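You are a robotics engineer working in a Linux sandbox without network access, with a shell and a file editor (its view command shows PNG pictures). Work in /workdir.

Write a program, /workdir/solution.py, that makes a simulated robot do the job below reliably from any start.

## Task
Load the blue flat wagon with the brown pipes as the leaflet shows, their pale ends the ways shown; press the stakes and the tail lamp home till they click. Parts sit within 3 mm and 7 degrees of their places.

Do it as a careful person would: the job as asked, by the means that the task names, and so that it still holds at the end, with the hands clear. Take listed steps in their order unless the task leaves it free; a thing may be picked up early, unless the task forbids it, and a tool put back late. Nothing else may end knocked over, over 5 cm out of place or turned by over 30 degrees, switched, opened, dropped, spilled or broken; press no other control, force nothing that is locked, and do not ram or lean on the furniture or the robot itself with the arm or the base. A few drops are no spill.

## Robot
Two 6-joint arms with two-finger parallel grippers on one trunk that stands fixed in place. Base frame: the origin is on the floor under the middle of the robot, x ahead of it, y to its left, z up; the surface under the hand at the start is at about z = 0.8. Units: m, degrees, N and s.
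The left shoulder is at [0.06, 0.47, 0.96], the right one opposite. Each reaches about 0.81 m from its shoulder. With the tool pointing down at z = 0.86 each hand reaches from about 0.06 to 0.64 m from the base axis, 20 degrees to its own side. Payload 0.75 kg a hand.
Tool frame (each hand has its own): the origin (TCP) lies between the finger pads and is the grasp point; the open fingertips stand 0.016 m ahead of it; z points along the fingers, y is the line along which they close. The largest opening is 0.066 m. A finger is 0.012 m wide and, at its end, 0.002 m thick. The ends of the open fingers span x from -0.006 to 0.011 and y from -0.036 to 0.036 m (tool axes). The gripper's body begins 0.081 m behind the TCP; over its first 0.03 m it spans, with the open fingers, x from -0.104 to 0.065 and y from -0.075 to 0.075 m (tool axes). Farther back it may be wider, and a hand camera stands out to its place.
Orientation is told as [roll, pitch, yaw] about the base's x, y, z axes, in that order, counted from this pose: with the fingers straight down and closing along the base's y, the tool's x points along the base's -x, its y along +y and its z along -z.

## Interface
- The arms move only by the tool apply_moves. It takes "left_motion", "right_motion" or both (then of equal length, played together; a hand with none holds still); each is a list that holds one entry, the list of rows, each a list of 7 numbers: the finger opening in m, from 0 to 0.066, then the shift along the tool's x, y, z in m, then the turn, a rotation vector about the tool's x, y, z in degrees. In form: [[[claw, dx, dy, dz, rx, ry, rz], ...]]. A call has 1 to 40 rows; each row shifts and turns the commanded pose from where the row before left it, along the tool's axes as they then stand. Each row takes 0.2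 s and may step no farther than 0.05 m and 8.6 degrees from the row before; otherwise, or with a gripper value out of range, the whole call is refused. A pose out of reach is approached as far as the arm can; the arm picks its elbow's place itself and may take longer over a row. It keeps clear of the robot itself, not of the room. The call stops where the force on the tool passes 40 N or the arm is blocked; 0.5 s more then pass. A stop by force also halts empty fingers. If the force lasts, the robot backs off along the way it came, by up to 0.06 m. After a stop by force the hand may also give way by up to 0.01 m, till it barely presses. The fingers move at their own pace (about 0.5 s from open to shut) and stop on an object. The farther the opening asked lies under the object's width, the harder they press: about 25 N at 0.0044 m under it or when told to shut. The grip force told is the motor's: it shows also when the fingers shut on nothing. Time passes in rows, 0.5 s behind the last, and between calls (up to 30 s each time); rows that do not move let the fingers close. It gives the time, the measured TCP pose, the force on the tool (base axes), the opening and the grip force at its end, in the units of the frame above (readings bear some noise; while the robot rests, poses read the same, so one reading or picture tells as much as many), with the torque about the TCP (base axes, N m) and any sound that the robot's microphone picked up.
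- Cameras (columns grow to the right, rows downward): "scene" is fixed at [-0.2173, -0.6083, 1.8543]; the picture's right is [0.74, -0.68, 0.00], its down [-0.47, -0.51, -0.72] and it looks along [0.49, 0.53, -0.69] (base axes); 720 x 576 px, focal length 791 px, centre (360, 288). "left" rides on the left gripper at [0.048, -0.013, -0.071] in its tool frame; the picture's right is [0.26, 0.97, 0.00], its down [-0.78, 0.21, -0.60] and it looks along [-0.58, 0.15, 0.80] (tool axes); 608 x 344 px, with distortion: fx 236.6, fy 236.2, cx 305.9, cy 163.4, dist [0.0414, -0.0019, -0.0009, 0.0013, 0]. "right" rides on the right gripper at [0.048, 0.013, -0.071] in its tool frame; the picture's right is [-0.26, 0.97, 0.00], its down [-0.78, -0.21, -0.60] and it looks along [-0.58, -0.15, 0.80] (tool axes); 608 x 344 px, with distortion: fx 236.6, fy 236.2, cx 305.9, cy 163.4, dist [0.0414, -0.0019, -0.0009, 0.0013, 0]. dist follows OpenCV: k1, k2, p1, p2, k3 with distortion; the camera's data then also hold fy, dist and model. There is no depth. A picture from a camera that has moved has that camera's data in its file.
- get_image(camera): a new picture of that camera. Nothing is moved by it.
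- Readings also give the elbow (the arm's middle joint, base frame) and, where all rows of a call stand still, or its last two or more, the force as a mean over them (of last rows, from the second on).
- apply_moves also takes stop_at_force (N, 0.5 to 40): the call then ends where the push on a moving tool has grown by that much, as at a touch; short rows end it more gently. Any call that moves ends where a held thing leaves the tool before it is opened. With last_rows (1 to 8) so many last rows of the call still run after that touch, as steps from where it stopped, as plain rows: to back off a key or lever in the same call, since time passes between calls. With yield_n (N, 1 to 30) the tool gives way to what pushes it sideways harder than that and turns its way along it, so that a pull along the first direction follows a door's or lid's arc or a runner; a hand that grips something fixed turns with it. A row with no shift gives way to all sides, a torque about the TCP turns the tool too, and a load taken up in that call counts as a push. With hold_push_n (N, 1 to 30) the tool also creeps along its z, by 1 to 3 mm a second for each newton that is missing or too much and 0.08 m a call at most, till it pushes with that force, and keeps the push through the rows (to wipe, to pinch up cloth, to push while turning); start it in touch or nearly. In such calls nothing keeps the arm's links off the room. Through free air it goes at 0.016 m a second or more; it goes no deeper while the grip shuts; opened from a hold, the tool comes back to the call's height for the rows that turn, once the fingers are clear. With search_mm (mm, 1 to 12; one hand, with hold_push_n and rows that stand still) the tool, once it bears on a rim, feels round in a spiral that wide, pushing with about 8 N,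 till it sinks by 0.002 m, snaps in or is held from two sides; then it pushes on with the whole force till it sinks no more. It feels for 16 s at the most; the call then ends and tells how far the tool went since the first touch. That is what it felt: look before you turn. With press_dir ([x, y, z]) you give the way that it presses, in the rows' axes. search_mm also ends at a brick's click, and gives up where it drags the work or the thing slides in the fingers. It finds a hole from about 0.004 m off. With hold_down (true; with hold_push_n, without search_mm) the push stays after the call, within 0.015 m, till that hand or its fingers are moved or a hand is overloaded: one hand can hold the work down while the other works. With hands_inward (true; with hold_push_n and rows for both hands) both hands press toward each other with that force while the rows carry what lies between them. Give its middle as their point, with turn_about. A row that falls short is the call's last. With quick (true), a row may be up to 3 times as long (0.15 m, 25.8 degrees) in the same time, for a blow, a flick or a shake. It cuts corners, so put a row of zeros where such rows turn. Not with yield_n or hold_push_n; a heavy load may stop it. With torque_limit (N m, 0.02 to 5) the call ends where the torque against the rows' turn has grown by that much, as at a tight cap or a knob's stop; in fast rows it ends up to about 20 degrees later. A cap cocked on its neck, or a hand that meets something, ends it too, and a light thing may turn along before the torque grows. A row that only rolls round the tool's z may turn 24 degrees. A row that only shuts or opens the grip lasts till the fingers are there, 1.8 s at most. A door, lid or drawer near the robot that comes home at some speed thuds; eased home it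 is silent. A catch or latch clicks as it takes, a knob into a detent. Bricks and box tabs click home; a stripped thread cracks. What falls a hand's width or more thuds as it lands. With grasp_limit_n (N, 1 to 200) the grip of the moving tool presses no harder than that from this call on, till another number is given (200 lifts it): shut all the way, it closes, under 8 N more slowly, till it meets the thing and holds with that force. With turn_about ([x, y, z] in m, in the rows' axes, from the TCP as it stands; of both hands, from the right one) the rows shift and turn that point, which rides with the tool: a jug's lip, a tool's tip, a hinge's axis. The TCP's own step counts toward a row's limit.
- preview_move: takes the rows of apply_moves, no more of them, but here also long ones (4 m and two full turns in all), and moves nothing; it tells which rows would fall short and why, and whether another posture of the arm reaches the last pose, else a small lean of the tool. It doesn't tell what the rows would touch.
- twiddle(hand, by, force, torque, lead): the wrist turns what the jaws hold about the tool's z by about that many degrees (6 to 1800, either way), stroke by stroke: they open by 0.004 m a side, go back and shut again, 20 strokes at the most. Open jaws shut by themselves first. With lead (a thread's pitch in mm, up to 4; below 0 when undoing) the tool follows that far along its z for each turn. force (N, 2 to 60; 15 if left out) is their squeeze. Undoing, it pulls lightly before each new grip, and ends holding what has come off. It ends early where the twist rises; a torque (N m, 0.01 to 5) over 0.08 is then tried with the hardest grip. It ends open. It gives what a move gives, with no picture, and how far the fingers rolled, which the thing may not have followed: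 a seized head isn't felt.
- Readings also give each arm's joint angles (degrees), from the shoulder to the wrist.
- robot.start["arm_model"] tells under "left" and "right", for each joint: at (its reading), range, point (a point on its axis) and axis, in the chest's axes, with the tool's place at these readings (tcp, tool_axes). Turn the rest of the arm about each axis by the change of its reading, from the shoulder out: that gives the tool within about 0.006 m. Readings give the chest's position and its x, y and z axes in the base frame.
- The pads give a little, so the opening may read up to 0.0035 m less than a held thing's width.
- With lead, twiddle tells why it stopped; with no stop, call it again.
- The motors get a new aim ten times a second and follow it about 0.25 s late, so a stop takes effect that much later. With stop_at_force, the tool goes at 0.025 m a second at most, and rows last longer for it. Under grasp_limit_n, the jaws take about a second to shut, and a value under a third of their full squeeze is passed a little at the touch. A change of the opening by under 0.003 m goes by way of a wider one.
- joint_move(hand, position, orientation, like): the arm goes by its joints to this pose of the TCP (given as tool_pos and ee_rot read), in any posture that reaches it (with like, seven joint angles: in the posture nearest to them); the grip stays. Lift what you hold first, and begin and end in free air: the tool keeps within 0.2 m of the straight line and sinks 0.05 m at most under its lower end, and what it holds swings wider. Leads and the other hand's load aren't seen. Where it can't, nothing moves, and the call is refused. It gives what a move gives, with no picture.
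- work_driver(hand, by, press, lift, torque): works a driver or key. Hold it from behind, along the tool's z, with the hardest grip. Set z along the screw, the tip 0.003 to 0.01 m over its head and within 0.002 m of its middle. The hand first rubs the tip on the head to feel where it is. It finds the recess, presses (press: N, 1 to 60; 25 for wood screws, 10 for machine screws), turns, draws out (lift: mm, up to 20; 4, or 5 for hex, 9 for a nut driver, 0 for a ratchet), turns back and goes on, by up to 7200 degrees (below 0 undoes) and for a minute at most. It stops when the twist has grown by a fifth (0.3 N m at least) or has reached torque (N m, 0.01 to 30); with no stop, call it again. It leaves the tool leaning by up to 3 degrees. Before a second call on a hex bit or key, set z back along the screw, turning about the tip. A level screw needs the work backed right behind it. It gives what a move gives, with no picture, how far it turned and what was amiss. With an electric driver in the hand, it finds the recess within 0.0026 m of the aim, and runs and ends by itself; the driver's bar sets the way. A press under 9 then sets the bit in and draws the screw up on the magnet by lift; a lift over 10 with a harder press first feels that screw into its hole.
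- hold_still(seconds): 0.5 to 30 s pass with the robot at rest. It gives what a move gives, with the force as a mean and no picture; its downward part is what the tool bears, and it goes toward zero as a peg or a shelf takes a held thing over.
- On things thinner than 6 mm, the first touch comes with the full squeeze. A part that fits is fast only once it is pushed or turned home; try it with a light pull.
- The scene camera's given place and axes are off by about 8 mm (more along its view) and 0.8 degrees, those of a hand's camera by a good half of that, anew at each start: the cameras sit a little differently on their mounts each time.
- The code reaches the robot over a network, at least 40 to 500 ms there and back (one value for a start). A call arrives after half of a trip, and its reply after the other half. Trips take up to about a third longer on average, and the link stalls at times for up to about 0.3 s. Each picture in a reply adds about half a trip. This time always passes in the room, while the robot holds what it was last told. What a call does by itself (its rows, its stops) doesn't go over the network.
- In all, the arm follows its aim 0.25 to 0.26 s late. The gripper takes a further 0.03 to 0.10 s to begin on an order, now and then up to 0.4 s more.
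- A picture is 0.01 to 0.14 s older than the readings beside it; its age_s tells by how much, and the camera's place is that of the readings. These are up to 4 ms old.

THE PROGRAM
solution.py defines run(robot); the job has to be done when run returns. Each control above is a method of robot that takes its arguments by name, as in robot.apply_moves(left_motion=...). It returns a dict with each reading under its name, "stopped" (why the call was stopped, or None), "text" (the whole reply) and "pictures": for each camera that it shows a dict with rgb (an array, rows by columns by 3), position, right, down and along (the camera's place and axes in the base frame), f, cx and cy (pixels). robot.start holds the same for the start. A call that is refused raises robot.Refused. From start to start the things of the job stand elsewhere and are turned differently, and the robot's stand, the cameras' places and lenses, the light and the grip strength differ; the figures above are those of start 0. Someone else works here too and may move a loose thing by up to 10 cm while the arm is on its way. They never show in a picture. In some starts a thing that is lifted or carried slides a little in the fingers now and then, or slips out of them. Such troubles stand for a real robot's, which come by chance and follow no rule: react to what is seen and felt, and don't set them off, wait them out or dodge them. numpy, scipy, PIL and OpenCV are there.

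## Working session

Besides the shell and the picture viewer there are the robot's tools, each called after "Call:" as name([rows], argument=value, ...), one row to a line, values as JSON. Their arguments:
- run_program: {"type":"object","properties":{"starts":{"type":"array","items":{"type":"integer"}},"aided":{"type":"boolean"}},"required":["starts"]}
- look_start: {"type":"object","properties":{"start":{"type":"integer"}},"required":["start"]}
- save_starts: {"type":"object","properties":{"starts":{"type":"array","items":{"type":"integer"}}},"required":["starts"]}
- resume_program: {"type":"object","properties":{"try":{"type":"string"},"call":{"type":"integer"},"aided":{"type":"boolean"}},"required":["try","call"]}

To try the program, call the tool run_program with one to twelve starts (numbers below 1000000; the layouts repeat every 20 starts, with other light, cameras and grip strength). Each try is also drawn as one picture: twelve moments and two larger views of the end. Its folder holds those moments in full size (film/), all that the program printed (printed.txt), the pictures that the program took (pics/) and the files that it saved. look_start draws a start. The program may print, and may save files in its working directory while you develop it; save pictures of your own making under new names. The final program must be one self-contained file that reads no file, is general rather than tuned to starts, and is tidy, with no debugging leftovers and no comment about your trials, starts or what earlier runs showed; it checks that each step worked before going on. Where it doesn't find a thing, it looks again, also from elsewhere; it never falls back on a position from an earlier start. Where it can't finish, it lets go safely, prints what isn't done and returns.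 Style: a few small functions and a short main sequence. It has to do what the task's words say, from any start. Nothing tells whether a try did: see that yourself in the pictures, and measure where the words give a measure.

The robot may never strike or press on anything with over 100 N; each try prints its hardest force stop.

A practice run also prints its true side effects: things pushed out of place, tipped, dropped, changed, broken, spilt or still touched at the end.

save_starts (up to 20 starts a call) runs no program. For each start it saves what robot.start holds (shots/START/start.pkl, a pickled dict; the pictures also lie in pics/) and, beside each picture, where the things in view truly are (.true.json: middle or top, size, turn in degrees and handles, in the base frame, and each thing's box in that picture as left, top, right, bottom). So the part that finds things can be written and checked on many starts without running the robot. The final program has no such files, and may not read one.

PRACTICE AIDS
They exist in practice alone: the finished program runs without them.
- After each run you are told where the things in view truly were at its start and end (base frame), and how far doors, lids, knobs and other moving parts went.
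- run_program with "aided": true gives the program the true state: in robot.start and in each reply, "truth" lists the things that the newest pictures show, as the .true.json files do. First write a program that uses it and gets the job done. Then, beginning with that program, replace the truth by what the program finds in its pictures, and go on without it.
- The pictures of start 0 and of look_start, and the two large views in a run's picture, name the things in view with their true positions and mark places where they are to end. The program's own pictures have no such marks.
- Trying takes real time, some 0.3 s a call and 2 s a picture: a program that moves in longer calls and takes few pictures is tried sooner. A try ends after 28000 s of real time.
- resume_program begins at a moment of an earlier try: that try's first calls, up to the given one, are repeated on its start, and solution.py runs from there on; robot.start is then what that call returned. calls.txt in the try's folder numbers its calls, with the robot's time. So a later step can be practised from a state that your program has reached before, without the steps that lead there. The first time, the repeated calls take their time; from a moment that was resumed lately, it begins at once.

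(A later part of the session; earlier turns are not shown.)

```bash
cd /workdir && wc -l src/* && cat build.sh && cat src/a_geometry.py src/b_vision.py
```

```text
  122 src/a_geometry.py
  171 src/b_vision.py
  259 src/c_arm.py
   80 src/d_scene.py
  236 src/e_parts.py
  163 src/f_motion.py
   73 src/g_bench.py
  209 src/h_plan.py
  277 src/i_handle.py
  122 src/j_main.py
   32 src/x_dev.py
    8 src/y_dig.py
   10 src/y_peek.py
   25 src/y_press.py
 1787 total
#!/bin/bash
# build.sh [experiment]: dev build; build.sh final: strips DBG lines
cd /workdir/src
if [ "$1" = final ]; then cat [a-w]_*.py | grep -v '# DBG$' > ../solution.py; else cat [a-w]_*.py x_dev.py $1 > ../solution.py; fi
python -m py_compile ../solution.py && wc -l ../solution.py
"""Loads the pipe wagon as its leaflet shows.

Lengths are in mm and angles in degrees. Poses are 4x4 matrices in the wagon's frame: the origin
is on the loading board under the wagon's middle, y runs along the wagon away from its lamp pin,
z is up. Each arm finds its own place and joint errors in that frame by looking at the wagon.
"""
import contextlib
import copy
import itertools
from dataclasses import dataclass

import cv2
import numpy as np
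from scipy.ndimage import gaussian_filter1d
from scipy.spatial.transform import Rotation


class Setback(Exception):
    """A step did not work out."""


def report(setback):
    print(f"Setback: {setback}.")
    note("SETBACK", str(setback))  # DBG


# ---------------------------------------------------------------- poses and solids

X, Y, Z = np.eye(3)


def shift(x=0.0, y=0.0, z=0.0):
    place = np.stack(np.broadcast_arrays(x, y, z), -1)
    pose = np.tile(np.eye(4), place.shape[:-1] + (1, 1))
    pose[..., :3, 3] = place
    return pose


def spin(axis, angle):
    angle = np.radians(angle)
    i, j = {"x": (1, 2), "y": (2, 0), "z": (0, 1)}[axis]
    pose = np.tile(np.eye(4), np.shape(angle) + (1, 1))
    pose[..., i, i] = pose[..., j, j] = np.cos(angle)
    pose[..., j, i], pose[..., i, j] = np.sin(angle), -np.sin(angle)
    return pose


def twist(step):
    """The pose for a shift followed by a rotation vector."""
    step = np.array(step, float)
    pose = shift(step[..., 0], step[..., 1], step[..., 2])
    pose[..., :3, :3] = Rotation.from_rotvec(step[..., 3:], degrees=True).as_matrix()
    return pose


def untwist(pose):
    turn = Rotation.from_matrix(pose[..., :3, :3].copy()).as_rotvec(degrees=True)
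    return np.concatenate([pose[..., :3, 3], turn], -1)


def inv(pose):
    return np.linalg.inv(pose)


def norm(vector):
    return np.linalg.norm(vector, axis=-1)


def unit(vector):
    return vector / (norm(vector)[..., None] + 1e-12)


def moved(pose, points):
    return points @ np.swapaxes(pose[..., :3, :3], -1, -2) + pose[..., None, :3, 3]


def combinations(*values):
    """One flat array for each argument; together they run through all combinations."""
    return [grid.ravel().astype(float) for grid in np.meshgrid(*values, indexing="ij")]


class Solid:
    """A box, or a cylinder about its z axis."""

    def __init__(self, pose, half, is_round=False):
        self.pose, self.half, self.is_round = pose, np.array(half, float), is_round
        self.extent = np.abs(pose[:3, :3]) @ self.half

    def at(self, pose):
        return Solid(pose @ self.pose, self.half, self.is_round)

    def distance(self, points):
        local = np.abs((points - self.pose[:3, 3]) @ self.pose[:3, :3])
        if self.is_round:
            over = np.stack([norm(local[..., :2]), local[..., 2]], -1) - self.half[1:]
        else:
            over = local - self.half
        return norm(np.maximum(over, 0)) + np.minimum(over.max(-1), 0)


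def box(*spans):
    spans = np.array(spans, float)
    return Solid(shift(*spans.mean(1)), np.abs(spans[:, 1] - spans[:, 0]) / 2)


def post(x, y, radius, low, high):
    return Solid(shift(x, y, (low + high) / 2), [radius, radius, (high - low) / 2], True)


def distance(points, solids, limit=40.0):
    """How far each point is from the nearest solid, up to a limit."""
    flat = points.reshape(-1, 3)
    result = np.full(len(flat), limit)
    x, y, z = np.ascontiguousarray(flat.T)
    for solid in solids:
        (cx, cy, cz), (rx, ry, rz) = solid.pose[:3, 3], solid.extent + limit
        near = np.flatnonzero((abs(z - cz) < rz) & (abs(y - cy) < ry) & (abs(x - cx) < rx))
        if len(near):
            result[near] = np.minimum(result[near], solid.distance(flat[near]))
    return result.reshape(points.shape[:-1])


# ---------------------------------------------------------------- fitting outlines to pictures

# How an edge shows: weights on the relative rise of red, green and blue towards the inside of
# the thing, and whether it is a thin dark line instead of a step.
BLUE = (-2, 0, 2, 0)
RED = (1.4, -1.4, 0, 0)
YELLOW = (0.4, 0.9, -1.3, 0)
BROWN = (2.6, -2, -0.6, 0)
WOOD = (2.2, 0.6, -1.5, 0)
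PALE = (-2, 2.2, 0.2, 0)
DARK = (-0.67, -0.67, -0.67, 0)
SEAM = (2.8, 2.8, 2.8, 1)
COARSE = (5, 4, 3, 2, 2, 1.5, 1.2, 1, 0.8, 0.8)
FINE = (2, 1.5, 1.2, 1, 0.8, 0.8)


def edge(points, along, inward, look):
    columns = (points, along, inward, look)
    return np.hstack([np.broadcast_to(c, (len(points), np.shape(c)[-1])) for c in columns])


def line(start, end, inward, look, count):
    start, end = np.array(start, float), np.array(end, float)
    points = start + (np.arange(count)[:, None] + 0.5) / count * (end - start)
    return edge(points, unit(end - start), inward, look)


def circle(centre, radius, look, count=20):
    out = spin("z", np.arange(count) * 360 / count)[:, :3, 0]
    return edge(centre + radius * out, np.cross(Z, out), -out, look)


class View:
    """A hand camera's picture, with the camera's pose and the pixels the fingers leave free."""

    def __init__(self, picture, q, width):
        self.lens = {key: picture[key] for key in ("f", "fy", "cx", "cy", "dist")}
        self.rgb, self.q, self.width = picture["rgb"], q, width
        self.free = np.ones(self.rgb.shape[:2], np.float32)
        self.pose = np.eye(4)

    def logarithm(self):
        return np.log(cv2.GaussianBlur(self.rgb.astype(np.float32), (0, 0), 0.5) + 12)

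    def project(self, points):
        local = (points - self.pose[:3, 3]) @ self.pose[:3, :3]
        depth = np.maximum(local[..., 2], 1.0)
        x, y = local[..., 0] / depth, local[..., 1] / depth
        k1, k2, p1, p2, _ = self.lens["dist"]
        square = np.minimum(x * x + y * y, 4)
        scale = 1 + k1 * square + k2 * square ** 2
        u = x * scale + 2 * p1 * x * y + p2 * (square + 2 * x * x)
        v = y * scale + 2 * p2 * x * y + p1 * (square + 2 * y * y)
        return np.stack([self.lens["cx"] + self.lens["f"] * u,
                         self.lens["cy"] + self.lens["fy"] * v], -1)

    def sees(self, points, solids=()):
        """Which points are in the picture and hidden neither by the fingers nor by solids."""
        seen = sample(self.free, self.project(points), cv2.BORDER_CONSTANT) > 0.99
        if solids and seen.any():
            to_eye = self.pose[:3, 3] - points[seen]
            steps = np.r_[1.5, 3:100:3, 100:300:8]
            steps = np.minimum(steps, norm(to_eye)[:, None])[..., None]
            rays = points[seen][:, None] + steps * unit(to_eye)[:, None]
            seen[seen] = distance(rays, solids, 1.0).min(1) > -0.7
        return seen


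def sample(image, pixels, border=cv2.BORDER_REPLICATE):
    flat = np.clip(pixels.reshape(-1, 2), -1e4, 1e4).astype(np.float32)
    grid = np.pad(flat, ((0, 512 - len(flat) % 512), (0, 0))).reshape(-1, 512, 2)
    values = cv2.remap(image, grid, None, cv2.INTER_LINEAR, borderMode=border)
    return values.reshape(-1, *image.shape[2:])[:len(flat)].reshape(pixels.shape[:-1] + image.shape[2:])


def trace(view, edges, pose):
    """Edge points in the picture: pixels, pixels per mm of shift, and the ways along and inward."""
    points = moved(pose, edges[:, :3])
    pixels = view.project(points)
    slope = np.stack([view.project(points + 0.01 * axis) - pixels for axis in pose[:3, :3].T], -1) * 100
    along = unit(np.einsum("nij,nj->ni", slope, edges[:, 3:6]))
    across = along[:, ::-1] * (-1, 1)
    return pixels, slope, along, across * np.sign(np.einsum("ni,nij,nj->n", across, slope, edges[:, 6:9]))[:, None]


def match(view, edges, pose, blur, thinning):
    """For each edge point: how far off the picture shows it, how clearly, and its derivatives."""
    pixels, slope, along, across = trace(view, edges, pose)
    offsets = np.arange(-int(3 * blur) - 4, int(3 * blur) + 4.1, 0.5)
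    is_step = 1 - edges[:, 12:]
    path = pixels[:, None] + (offsets + thinning * is_step)[..., None] * across[:, None]
    colours = np.mean([sample(view.rgb, path + k * along[:, None]) for k in (-1.2, 0, 1.2)], 0) + 12
    rise = np.where(is_step[..., None], 6 * gaussian_filter1d(colours, 1.5, 1, order=1),
                    11 * gaussian_filter1d(colours, 1.7, 1, order=2))
    level = gaussian_filter1d(colours, 1.5, 1)
    response = np.maximum(np.einsum("nmc,nc->nm", 2 * rise[:, 5:-5] / (level[:, :-10] + level[:, 10:]), edges[:, 9:12]), 0)
    before, here, after = response[:, :-2], response[:, 1:-1], response[:, 2:]
    is_peak = (here >= before) & (here > after)
    peaks = offsets[6:-6] + is_peak * 0.25 * (before - after) / np.minimum(before + after - 2 * here, -1e-9)
    votes = is_peak * np.minimum(here, 0.7) ** 2 * np.exp(-0.5 * (peaks / blur) ** 2)
    total = votes.sum(1)
    pull = np.einsum("ni,nij->nj", across, slope)
    jacobian = np.hstack([pull, np.radians(np.cross(edges[:, :3], pull)), is_step])
    return (votes * peaks).sum(1) / (total + 1e-9), total / (total + 0.15), jacobian


class Fit:
    """Moves outlines onto pictures, from a guess that may be off by `spread` in its own axes.

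    Blur makes things look a little fatter or thinner than they are; that is fitted too.
    """

    def __init__(self, sights, guess, spread, blurs=COARSE, start=None):
        prior = np.diag(1 / np.square([*spread, 0.4]))
        sights = [(view, edges) for view, edges in sights if len(edges)]
        self.pose = guess if start is None else start
        self.support, self.share, self.thinning, information = 0.0, 0.0, 0.0, 0.0
        for blur in blurs if sights else ():
            matches = [match(view, edges, self.pose, blur, self.thinning) for view, edges in sights]
            error, weight, jacobian = map(np.concatenate, zip(*matches))
            trust = weight / (1 + len(weight) / 25) / min(blur, 1) ** 2 * 4
            information = jacobian.T @ (jacobian * trust[:, None])
            drift = np.r_[untwist(inv(guess) @ self.pose), self.thinning]
            step = np.linalg.solve(information + prior, jacobian.T @ (trust * error) - prior @ drift)
            self.pose, self.thinning = self.pose @ twist(step[:6]), np.clip(self.thinning + step[6], -1.2, 1.2)
            self.support, self.share = weight.sum(), weight.mean()
        self.covariance = np.linalg.inv(information + prior)[:6, :6]
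        # Edges that show count for a pose, those that fail to show count against it.
        self.merit = self.support - 0.3 * sum(len(edges) for _, edges in sights)


class ColourMap:
    """How much each pixel of a view looks like each material, and how far its ray goes."""

    def __init__(self, view, tint, solids):
        self.view = view
        red, yellow = np.moveaxis(-np.diff(view.logarithm()) - tint, -1, 0)
        maps = {"yellow": np.clip((yellow - red - 0.18) / 0.2, 0, 1),
                "red": np.clip((red - yellow - 0.33) / 0.2, 0, 1)}
        maps["brown"] = np.clip((red - 0.7 * yellow - 0.06) / 0.08, 0, 1) * (1 - maps["red"])
        maps["wood"] = np.clip((red + yellow - 0.08) / 0.15, 0, 1) * np.clip(1 - sum(maps.values()), 0, 1)
        self.maps = {name: cv2.GaussianBlur(np.uint8(255 * image), (0, 0), 1) for name, image in maps.items()}
        lens, (rows, columns) = view.lens, view.free.shape
        matrix = np.array([(lens["f"], 0, lens["cx"]), (0, lens["fy"], lens["cy"]), (0, 0, 1)])
        pixels = np.stack(np.meshgrid(np.arange(1.5, columns, 4), np.arange(1.5, rows, 4)), -1)
        flat = cv2.undistortPoints(pixels.reshape(-1, 1, 2), matrix, np.array(lens["dist"]))[:, 0]
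        rays, depth = unit(np.c_[flat, np.ones(len(flat))]) @ view.pose[:3, :3].T, np.zeros(len(flat))
        for _ in range(24):
            depth += distance(view.pose[:3, 3] + depth[:, None] * rays, solids, 50.0)
        self.depth = view.free * cv2.resize(depth.reshape(pixels.shape[:2]).astype(np.float32), (columns, rows))

    def clearness(self, points, pixels):
        span = norm(points - self.view.pose[:3, 3])
        return (span < sample(self.depth, pixels) * 1.02) * np.minimum(200 / span, 1.2) ** 3

    def erase(self, centres, radii):
        sizes = self.view.lens["f"] * (radii + 1.5) / np.maximum((centres - self.view.pose[:3, 3]) @ self.view.pose[:3, 2], 50)
        for pixel, size in zip(np.clip(self.view.project(centres), -3e3, 3e3), sizes):
            for image in self.maps.values():
                cv2.circle(image, np.int32(pixel).tolist(), int(size) + 1, 0, -1)


def evidence(maps, colour, points):
    """How much points have a colour in the pictures that show them."""
    total, weights = 0.0, 0.06
    for colours in maps:
        pixels = colours.view.project(points)
        weight = colours.clearness(points, pixels)
        total, weights = total + weight * sample(colours.maps[colour], pixels) / 255, weights + weight
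    return total / weights
```

```bash
cd /workdir && cat src/c_arm.py src/d_scene.py
```

```text
# ---------------------------------------------------------------- the arms

UPPER_ARM, FOREARM, HAND = np.array([59.55, 0, 300]), 300.0, 199.7
JOINT_LOW = np.array([-170, -95, 24, -170, 7, -172])
JOINT_HIGH = np.array([80, 68, 148, 170, 122, 172])
WIDE_OPEN, FULL_SQUEEZE = 66.0, 200
# A finger's section by its z in the tool frame: z, its two ends in x, its inner and outer face.
FINGER = np.array([(-62, -24, 32, 4, 24), (-30, -17, 22, 4, 19.5), (-12, -11, 14.5, 2.5, 14.1),
                   (16, -1.1, 8.4, 0, 2.3)])


def links(side, q):
    """The poses of elbow, wrist and tool, from the shoulder."""
    q = np.moveaxis(q, -1, 0)
    elbow = spin("z", side * q[0]) @ spin("y", q[1]) @ shift(*UPPER_ARM) @ spin("y", q[2] - 90)
    wrist = elbow @ shift(x=FOREARM) @ spin("x", side * q[3]) @ spin("y", q[4])
    return elbow, wrist, wrist @ spin("x", side * q[5]) @ spin("y", 90) @ shift(z=HAND)


def joints(side, tool):
    """The joint angles that come nearest to a tool pose given from the shoulder."""
    x, y, z = np.moveaxis(tool[..., :3, 3] - HAND * tool[..., :3, 2], -1, 0)
    span, upper = np.sqrt(x * x + y * y + z * z), norm(UPPER_ARM)
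    crank, heading = np.degrees(np.arctan2(UPPER_ARM[0], UPPER_ARM[2])), np.degrees(np.arctan2(y, x))
    lift = np.arccos(np.clip((upper ** 2 + span ** 2 - FOREARM ** 2) / (2 * upper * span), -1, 1))
    bend = np.arccos(np.clip((span ** 2 - upper ** 2 - FOREARM ** 2) / (2 * upper * FOREARM), -1, 1))
    lean, bend = np.degrees(np.arctan2(np.hypot(x, y), z) - lift) - crank, np.degrees(bend) + crank
    m = spin("y", 90 - lean - bend) @ spin("z", -heading) @ tool @ spin("y", -90)
    wrist = np.degrees([side * np.arctan2(m[..., 1, 0], -m[..., 2, 0]),
                        np.arccos(np.clip(m[..., 0, 0], -1, 1)),
                        side * np.arctan2(m[..., 0, 1], m[..., 0, 2])])
    return np.stack([side * heading, lean, bend, *wrist], -1)


def finger_section(z):
    return [np.interp(z, FINGER[:, 0], column) for column in FINGER.T[1:]]


def finger_outline(width):
    edges = []
    for s in (-1, 1):
        y = s * width / 2
        edges += [line((8.42, y + s * 2.3, 16), (14.15, y + s * 14.11, -12), -X, DARK, 24),
                  line((7.5, y, 16), (0, y, 16), s * Y, DARK, 10),
                  line((-1.12, y, 16), (-15.45, y + s * 3.77, -25), X, DARK, 30)]
    return np.vstack(edges)


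def hand_balls(side):
    """Balls that fill the shut hand: x, y, z, radius, and which way each goes as the hand opens."""
    balls = []
    for z in (15, 13, 10.5, 7, 2, -4, -11, -19, -28, -38, -49, -60):
        low, high, inner, outer = finger_section(z)
        r = (outer - inner) / 2
        for x in np.linspace(low + 0.8 * r, high - 0.8 * r, 3):
            balls += [(x, s * (inner + r), z, r, s) for s in (-1, 1)]
    balls += [(x, y, -92, 22, 0) for x in (-12, 16) for y in np.linspace(-60, 60, 6)]
    balls += [(55, 13 * side, -77, 17, 0), (45, 13 * side, -100, 20, 0)]
    balls += [(x, 0, z, 28, 0) for x in (-82, -55) for z in (-108, -128)]
    balls += [(0, 0, z, 39, 0) for z in (-130, -160, -190)]
    return np.array(balls)


class Joints:
    """Learns how far each joint rests from its aim, by its load and the way it last moved."""

    def __init__(self):
        self.gain = np.array([(0, 0, 0.33, 0), (2.6, 0, 0.35, 1.1), (3.4, 0, 0.4, 1.1),
                              (6, 0, 0.25, 2), (6, 0, 0.25, 2), (0, 0, 0.3, 0)])
        self.doubt = np.array([np.diag(np.square([s, 0.2, 0.12, s / 2])) for s in (0, 1, 1, 6, 6, 0)])

    @staticmethod
    def terms(side, q, way):
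        elbow, wrist, tool = links(side, q[..., None, :] + np.vstack([np.zeros(6), 0.01 * np.eye(6)]))
        height = 0.3 * elbow[..., 2, 3] + 0.4 * wrist[..., 2, 3] + 0.3 * tool[..., 2, 3]
        load = np.degrees(height[..., :1] - height[..., 1:]) / 10
        return np.stack([load, np.ones_like(load), -way + 0 * load, -way * abs(load)], -1)

    def lag(self, side, q, way):
        return (self.terms(side, q, way) * self.gain).sum(-1)

    def learn(self, side, q, way, lag):
        for j, terms in enumerate(self.terms(side, q, way)):
            doubt = self.doubt[j] + np.diag(np.square([0, 0.02, 0.015, 0]))
            gain = doubt @ terms / (terms @ doubt @ terms + 0.2 ** 2)
            if way[j]:
                self.gain[j] += gain * np.clip(lag[j] - terms @ self.gain[j], -1, 1)
                self.doubt[j] = doubt - np.outer(gain, terms @ doubt)


class Arm:
    """One arm with its camera, and what it has learnt about its own errors."""

    def __init__(self, robot, name):
        self.robot, self.name, self.side = robot, name, -1 if name == "left" else 1
        start = robot.start
        self.shoulder = np.round(1000 * np.array(start["chest position"])) + (60, -470 * self.side, 0)
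        self.aim, self.command, self.has_clicked = None, None, False
        self.opening, self.squeeze = WIDE_OPEN, FULL_SQUEEZE
        self.read(start)
        self.soft, self.balls, self.sightings = Joints(), hand_balls(self.side), []
        self.given_mount = inv(links(self.side, self.q)[2]) @ self.told_camera(start["pictures"][name])
        self.mount = self.given_mount
        # The shoulder's place, the offsets of the joints and a small twist of the hand.
        self.errors = np.r_[self.shoulder - (0, 0, BOARD_HEIGHT), np.zeros(12)]
        # What it holds, posed in the tool frame: as last seen, and as it is expected to sit.
        self.load, self.hold = None, None
        self.failed_holds = []
        self.tint, self.last_view = None, None

    def read(self, reply):
        turn = Rotation.from_euler("xyz", reply[self.name + "_ee_rot"], degrees=True).as_matrix()
        tool = shift(*(1000 * np.array(reply[self.name + "_tool_pos"]) - self.shoulder))
        tool[:3, :3] = turn * (-1, 1, -1)
        self.q = joints(self.side, tool)
        self.width, self.posture = 1000 * reply[self.name + "_width"], reply[self.name + "_joint angles"]
        self.has_clicked |= any(sound in str(reply.get("heard")) for sound in ("snap", "click"))
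        self.force, self.reply = np.array(reply[self.name + "_contact_force"]), reply  # DBG

    def told_camera(self, picture):
        pose = shift(*(1000 * np.array(picture["position"]) - self.shoulder))
        axes = np.array([picture["right"], picture["down"], picture["along"]]).T
        pose[:3, :3] = Rotation.from_matrix(axes).as_matrix()
        return pose

    def tool(self, q=None, errors=None):
        q, errors = self.q if q is None else q, self.errors if errors is None else errors
        return shift(*errors[:3]) @ links(self.side, q + errors[3:9])[2] @ twist(errors[9:])

    def solve(self, tool, reserve=0.0):
        """The joint readings that put the tool at a pose; NaN where the arm cannot."""
        q = joints(self.side, shift(*-self.errors[:3]) @ tool @ inv(twist(self.errors[9:])))
        q = q - self.errors[3:9]
        return np.where(((q > JOINT_LOW + reserve) & (q < JOINT_HIGH - reserve)).all(-1, keepdims=True), q, np.nan)

    def body(self, q, opening):
        """Centres and radii of balls that fill hand and arm."""
        elbow, wrist, _ = links(self.side, q + self.errors[3:9])
        hand = moved(self.tool(q), self.balls[:, :3] + np.multiply.outer(opening / 2, self.balls[:, 4:] * Y))
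        forearm = moved(elbow, np.outer(np.linspace(0, FOREARM, 7), X))
        upper = elbow[..., None, :3, 3] * np.linspace(0.3, 0.85, 4)[:, None]
        limbs = np.concatenate([forearm, upper], -2) + self.errors[:3]
        return np.concatenate([hand, limbs], -2), np.r_[self.balls[:, 3], np.full(11, 42)]

    def take_command(self):
        """Gives the arm an aim that is known exactly, where it stands."""
        self.aim = self.q - self.soft.lag(self.side, self.q, 0)
        self.command = pose = links(self.side, self.aim)[2]
        turn = Rotation.from_matrix(pose[:3, :3] * (-1, 1, -1)).as_euler("xyz", degrees=True)
        self.read(self.robot.joint_move(hand=self.name, orientation=turn.tolist(), like=list(self.posture),
                                        position=((pose[:3, 3] + self.shoulder) / 1000).tolist()))

    def send(self, aims, **options):
        """Plays joint aims as rows; what the robot's rounding takes from a row goes into the next."""
        rows = []
        for pose in links(self.side, aims)[2]:
            step = untwist(inv(self.command) @ pose)
            for left in range(int(max(norm(step[:3]) / 49, norm(step[3:]) / 8.5)) + 1, 0, -1):
                step = untwist(inv(self.command) @ pose) / left
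                step = np.r_[step[:3].round(1), step[3:].round(3)]
                self.command = self.command @ twist(step)
                rows.append([self.opening / 1000, *(step[:3] / 1000), *step[3:]])
        for first in range(0, len(rows), 40):
            motion = {self.name + "_motion": [np.array(rows[first:first + 40]).tolist()]}
            reply = self.robot.apply_moves(**motion, **options)
            self.read(reply)
            if reply["stopped"]:
                self.take_command()
                raise Setback(f"the {self.name} arm was stopped ({reply['stopped']})")
        self.aim = aims[-1]

    def grip(self, opening, squeeze=FULL_SQUEEZE):
        if (opening, squeeze) != (self.opening, self.squeeze):
            options = {"grasp_limit_n": squeeze} if squeeze != self.squeeze else {}
            self.opening, self.squeeze = opening, squeeze
            self.send(np.array([self.aim] * 3), **options)

    def follow(self, path, touching=False):
        """Moves along joint readings, one a row, aiming past the joints' sag and friction."""
        if np.isnan(path).any():
            raise Setback("the place is out of reach")
        ways, last, way = [], self.q, np.zeros(6)
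        for q in path:
            moving = abs(q - last) > 0.03
            way, last = np.where(moving, np.sign(q - last), way), np.where(moving, q, last)
            ways.append(way)
        self.send(path - self.soft.lag(self.side, path, np.array(ways)))
        note("follow", self.name, path[-1], way, self.q, self.aim, self.force, self.reply[self.name + "_ft_torque"], touching, None)  # DBG
        if not touching:
            astray = abs(self.q - path[-1]).max()
            self.soft.learn(self.side, self.q, way, self.q - self.aim)
            if astray > 3:
                note("astray", self.name, self.q - path[-1], self.force)  # DBG
                self.take_command()
            if astray > 7:
                raise Setback(f"the {self.name} arm did not get where it was sent")

    def look(self):
        picture = self.robot.get_image(camera=self.name)["pictures"][self.name]
        view = View(picture, joints(self.side, self.told_camera(picture) @ inv(self.given_mount)), self.width)
        self.locate(view)
        self.last_view = view
        note("view", self.name, view)  # DBG
        return view

    def locate(self, view, fingers=(-1, 1)):
        """Gives a picture its pose and masks the fingers in it."""
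        view.pose = self.mount
        view.free[:] = 0
        view.free[3:-3, 3:-3] = 1
        for s in fingers:
            for levels in ((16, -12), (-12, -30), (-30, -45)):
                corners = [(x, s * (view.width / 2 + y), z) for z in levels for section in [finger_section(z)]
                           for x in section[:2] for y in section[2:]]
                hull = cv2.convexHull(np.clip(view.project(np.array(corners)), -3e3, 3e3).astype(np.int32))
                cv2.fillConvexPoly(view.free, hull, 0)
                cv2.polylines(view.free, [hull], True, 0, 6)
        view.pose = self.tool(view.q) @ self.mount

    def find_fingers(self, views):
        """Finds how the camera sits on the hand from the fingers, which stay dark in all pictures."""
        mean = np.mean([view.rgb for view in views], 0).astype(np.float32)
        view = View({**views[0].lens, "rgb": np.minimum(mean, 130) + 25}, None, WIDE_OPEN)
        view.pose = self.given_mount
        edges = finger_outline(WIDE_OPEN)
        light = cv2.GaussianBlur(np.minimum(mean.max(2), 110), (0, 0), 1)
        places = np.stack(combinations(*[np.arange(-20, 20.1, step) for step in (1, 1, 2)]), -1)
        pixels, inward = view.project(edges[::2, :3] + places[:, None]), trace(view, edges[::2], np.eye(4))[3]
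        contrast = (sample(light, pixels - 3 * inward) - sample(light, pixels + 3 * inward)).mean(1)
        fit = max((Fit([(view, edges)], shift(*place), (5, 5, 5, 0.4, 0.4, 0.4))
                   for place in places[np.argsort(-contrast)[:8]]), key=lambda fit: fit.share)
        note("fingers", self.name, untwist(fit.pose), fit.share)  # DBG
        self.mount = inv(fit.pose) @ self.given_mount
        note("mount", self.name, self.mount)  # DBG
        return fit.share > 0.62

    def calibrate(self, view, fit):
        """Adds a sighting of the wagon and fits the arm's errors to all sightings."""
        floor = np.diag(np.square([0.25, 0.25, 0.25, 0.1, 0.1, 0.1]))
        whiten = np.linalg.cholesky(np.linalg.inv(fit.covariance + floor)).T
        self.sightings.append((view.q, inv(view.pose) @ fit.pose, whiten))
        q, wagon, whiten = map(np.array, zip(*self.sightings))
        usual = np.r_[self.errors[:2], self.shoulder[2] - BOARD_HEIGHT, np.zeros(12)]
        spread = np.r_[100, 100, 6, np.full(6, 2.5), np.full(3, 2.0), np.full(3, 0.5)]

        def misfit(errors):
            return np.einsum("nij,nj->ni", whiten, untwist(self.tool(q, errors) @ self.mount @ wagon))

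        for round_ in range(6):
            now = misfit(self.errors)
            weight = 1 / np.sqrt(1 + (round_ > 1) * np.square(now).sum(1, keepdims=True) / 25)
            slopes = [(weight * (misfit(self.errors + 0.01 * e) - now)).ravel() * 100 for e in np.eye(15)]
            system = np.vstack([np.transpose(slopes), np.diag(1 / spread)])
            wanted = np.r_[-(weight * now).ravel(), (usual - self.errors) / spread]
            self.errors = self.errors + np.linalg.lstsq(system, wanted, rcond=None)[0]
        self.locate(view)
        note("calibrated", self.name, self.errors, norm(now))  # DBG


# ---------------------------------------------------------------- the wagon and its surroundings

BOARD_HEIGHT = 814.0
DECK, SOCKET_TOP, STAKE_TOP = 51.4, 63.0, 132.0
SOCKETS = [(-38, -42), (38, -42), (38, 42), (-38, 42)]
PIN = (0, -99)
BOARD = ((-188, 99), (-314, 560))
CRADLES = [(-162 + 47 * number, -224) for number in range(6)]
LEAFLET = Solid(shift(-19, 342, 128) @ spin("y", 30) @ shift(x=2), (4, 213, 151))
WAGON = [box((-44.5, 44.5), (-111, 111), (36, DECK)), box((-36, 36), (-124, 124), (0, 46)),
         *[post(x, y, 7, DECK, SOCKET_TOP) for x, y in SOCKETS],
         *[box((-32, 32), (y - 6, y + 6), (DECK, 57)) for y in (-42, 42)],
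         *[box((-7, 7), (y - 6, y + 6), (DECK, 63)) for y in (-42, 42)],
         post(*PIN, 2, DECK, 63)]
GROUND = [box((-230, 900), (-900, 900), (-100, 0)),
          *[box((x - 13, x + 13), (y + d - 4, y + d + 4), (0, 10)) for x, y in CRADLES for d in (-42, 42)]]
FIXTURES = [*GROUND, LEAFLET, box((10, 130), (135, 550), (0, 160)),
            *[box((s * 44, s * 57), (-21, 21), (0, 48)) for s in (-1, 1)],
            *[box((-34, 34), (s * 124, s * 134), (0, 52)) for s in (-1, 1)],
            post(121, -231, 9, 0, 205), box((110, 130), (-300, -215), (170, 205)),
            box((100, 128), (-240, -162), (0, 6)), box((108, 138), (-222, -156), (0, 66)),
            box((-115, 5), (-480, -338), (0, 75)),
            box((160, 230), (-110, 150), (0, 110))]


def wagon_outline():
    edges = [circle((*PIN, 52.2), 8, RED)]
    for s in (-1, 1):
        for low, high in ((-105, -55), (-30, 30), (55, 105)):
            edges += [line((s * 41.4, low, DECK), (s * 41.4, high, DECK), s * X, BLUE, 12),
                      line((s * 44.5, low, DECK), (s * 44.5, high, DECK), -s * X, BLUE, 12)]
        edges += [line((-40, s * 108, DECK), (40, s * 108, DECK), s * Y, BLUE, 18),
                  line((-40, s * 111, DECK), (40, s * 111, DECK), -s * Y, BLUE, 18)]
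    for x, y in SOCKETS:
        edges += [circle((x, y, SOCKET_TOP), 4.2, DARK), circle((x, y, SOCKET_TOP), 7.5, BLUE)]
    edges += [line((-40, y, DECK), (40, y, DECK), Y, SEAM, 12) for y in range(-100, 101, 10)
              if abs(y) != 40]
    return np.vstack(edges)


WAGON_OUTLINE = wagon_outline()


def fit_wagon(view, solids, spread, guess=np.eye(4), blurs=COARSE, stakes=()):
    points = moved(guess, WAGON_OUTLINE[:, :3])
    steep = unit(view.pose[:3, 3] - points)[:, 2] > 0.25
    edges = [WAGON_OUTLINE[steep & view.sees(points, [solid.at(guess) for solid in solids])]]
    edges += [stake.edges(view, solids, np.eye(4))[0] for stake in stakes]
    return Fit([(view, np.vstack(edges))], guess, spread, blurs)


def search_wagon(view, centre, reach):
    """Fits the wagon, which may be anywhere within `reach` of a point."""
    colour = view.logarithm()
    colour -= np.median(colour[view.free > 0], 0)
    lit = view.free * (view.rgb.max(2) > 35)
    blue = cv2.GaussianBlur(np.clip((colour[..., 2] - colour[..., 0] - 0.15) / 0.3, 0, 1) * lit, (0, 0), 1.5)
    red = cv2.GaussianBlur(np.clip((colour[..., 0] - colour[..., 1] - 0.4) / 0.3, 0, 1) * lit, (0, 0), 1.5)
    frame = [(x, y, 59) for x in range(-40, 41, 10) for y in (-42, 42)]
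    frame += [(x, y, DECK) for x in (-43, 43) for y in range(-100, 101, 25)]
    frame += [(x, y, DECK) for x in (-30, 0, 30) for y in (-110, 110)]
    planks = [(x, y, DECK) for x in (-25, 0, 25) for y in (-90, -65, -20, 0, 20, 65, 90)]
    span = np.arange(-reach, reach + 1, 6)
    x, y, z, yaw = combinations(centre[0] + span, centre[1] + span, (-20, 0, 20), np.arange(-12, 13, 4))
    poses = shift(x, y, z) @ spin("z", yaw)
    poses = poses[sample(blue, view.project(moved(poses, np.array(frame[6:12])))).mean(1) > 0.15]
    if not len(poses):
        return None
    score = sum(weight * sample(image, view.project(moved(poses, np.array(points))), cv2.BORDER_CONSTANT).mean(1)
                for image, points, weight in ((blue, frame, 1), (blue, planks, -1), (red, [(*PIN, 53)], 0.15)))
    fits = []
    for guess in poses[np.argsort(-score)[:6]]:
        for tilt in ((0, 0), (5, 0), (-5, 0), (0, 5), (0, -5)):
            fit = fit_wagon(view, (), (20, 20, 20, 5, 5, 5), guess @ shift(z=DECK) @ twist((0, 0, 0, *tilt, 0)) @ shift(z=-DECK))
            fits.append(fit_wagon(view, (), (20, 20, 20, 5, 5, 5), fit.pose, FINE))
    best = max(fits, key=lambda fit: fit.support * fit.share)
    note("search", untwist(best.pose), best.support, best.share, score.max())  # DBG
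    return best if best.support > 60 and best.share > 0.35 else None
```

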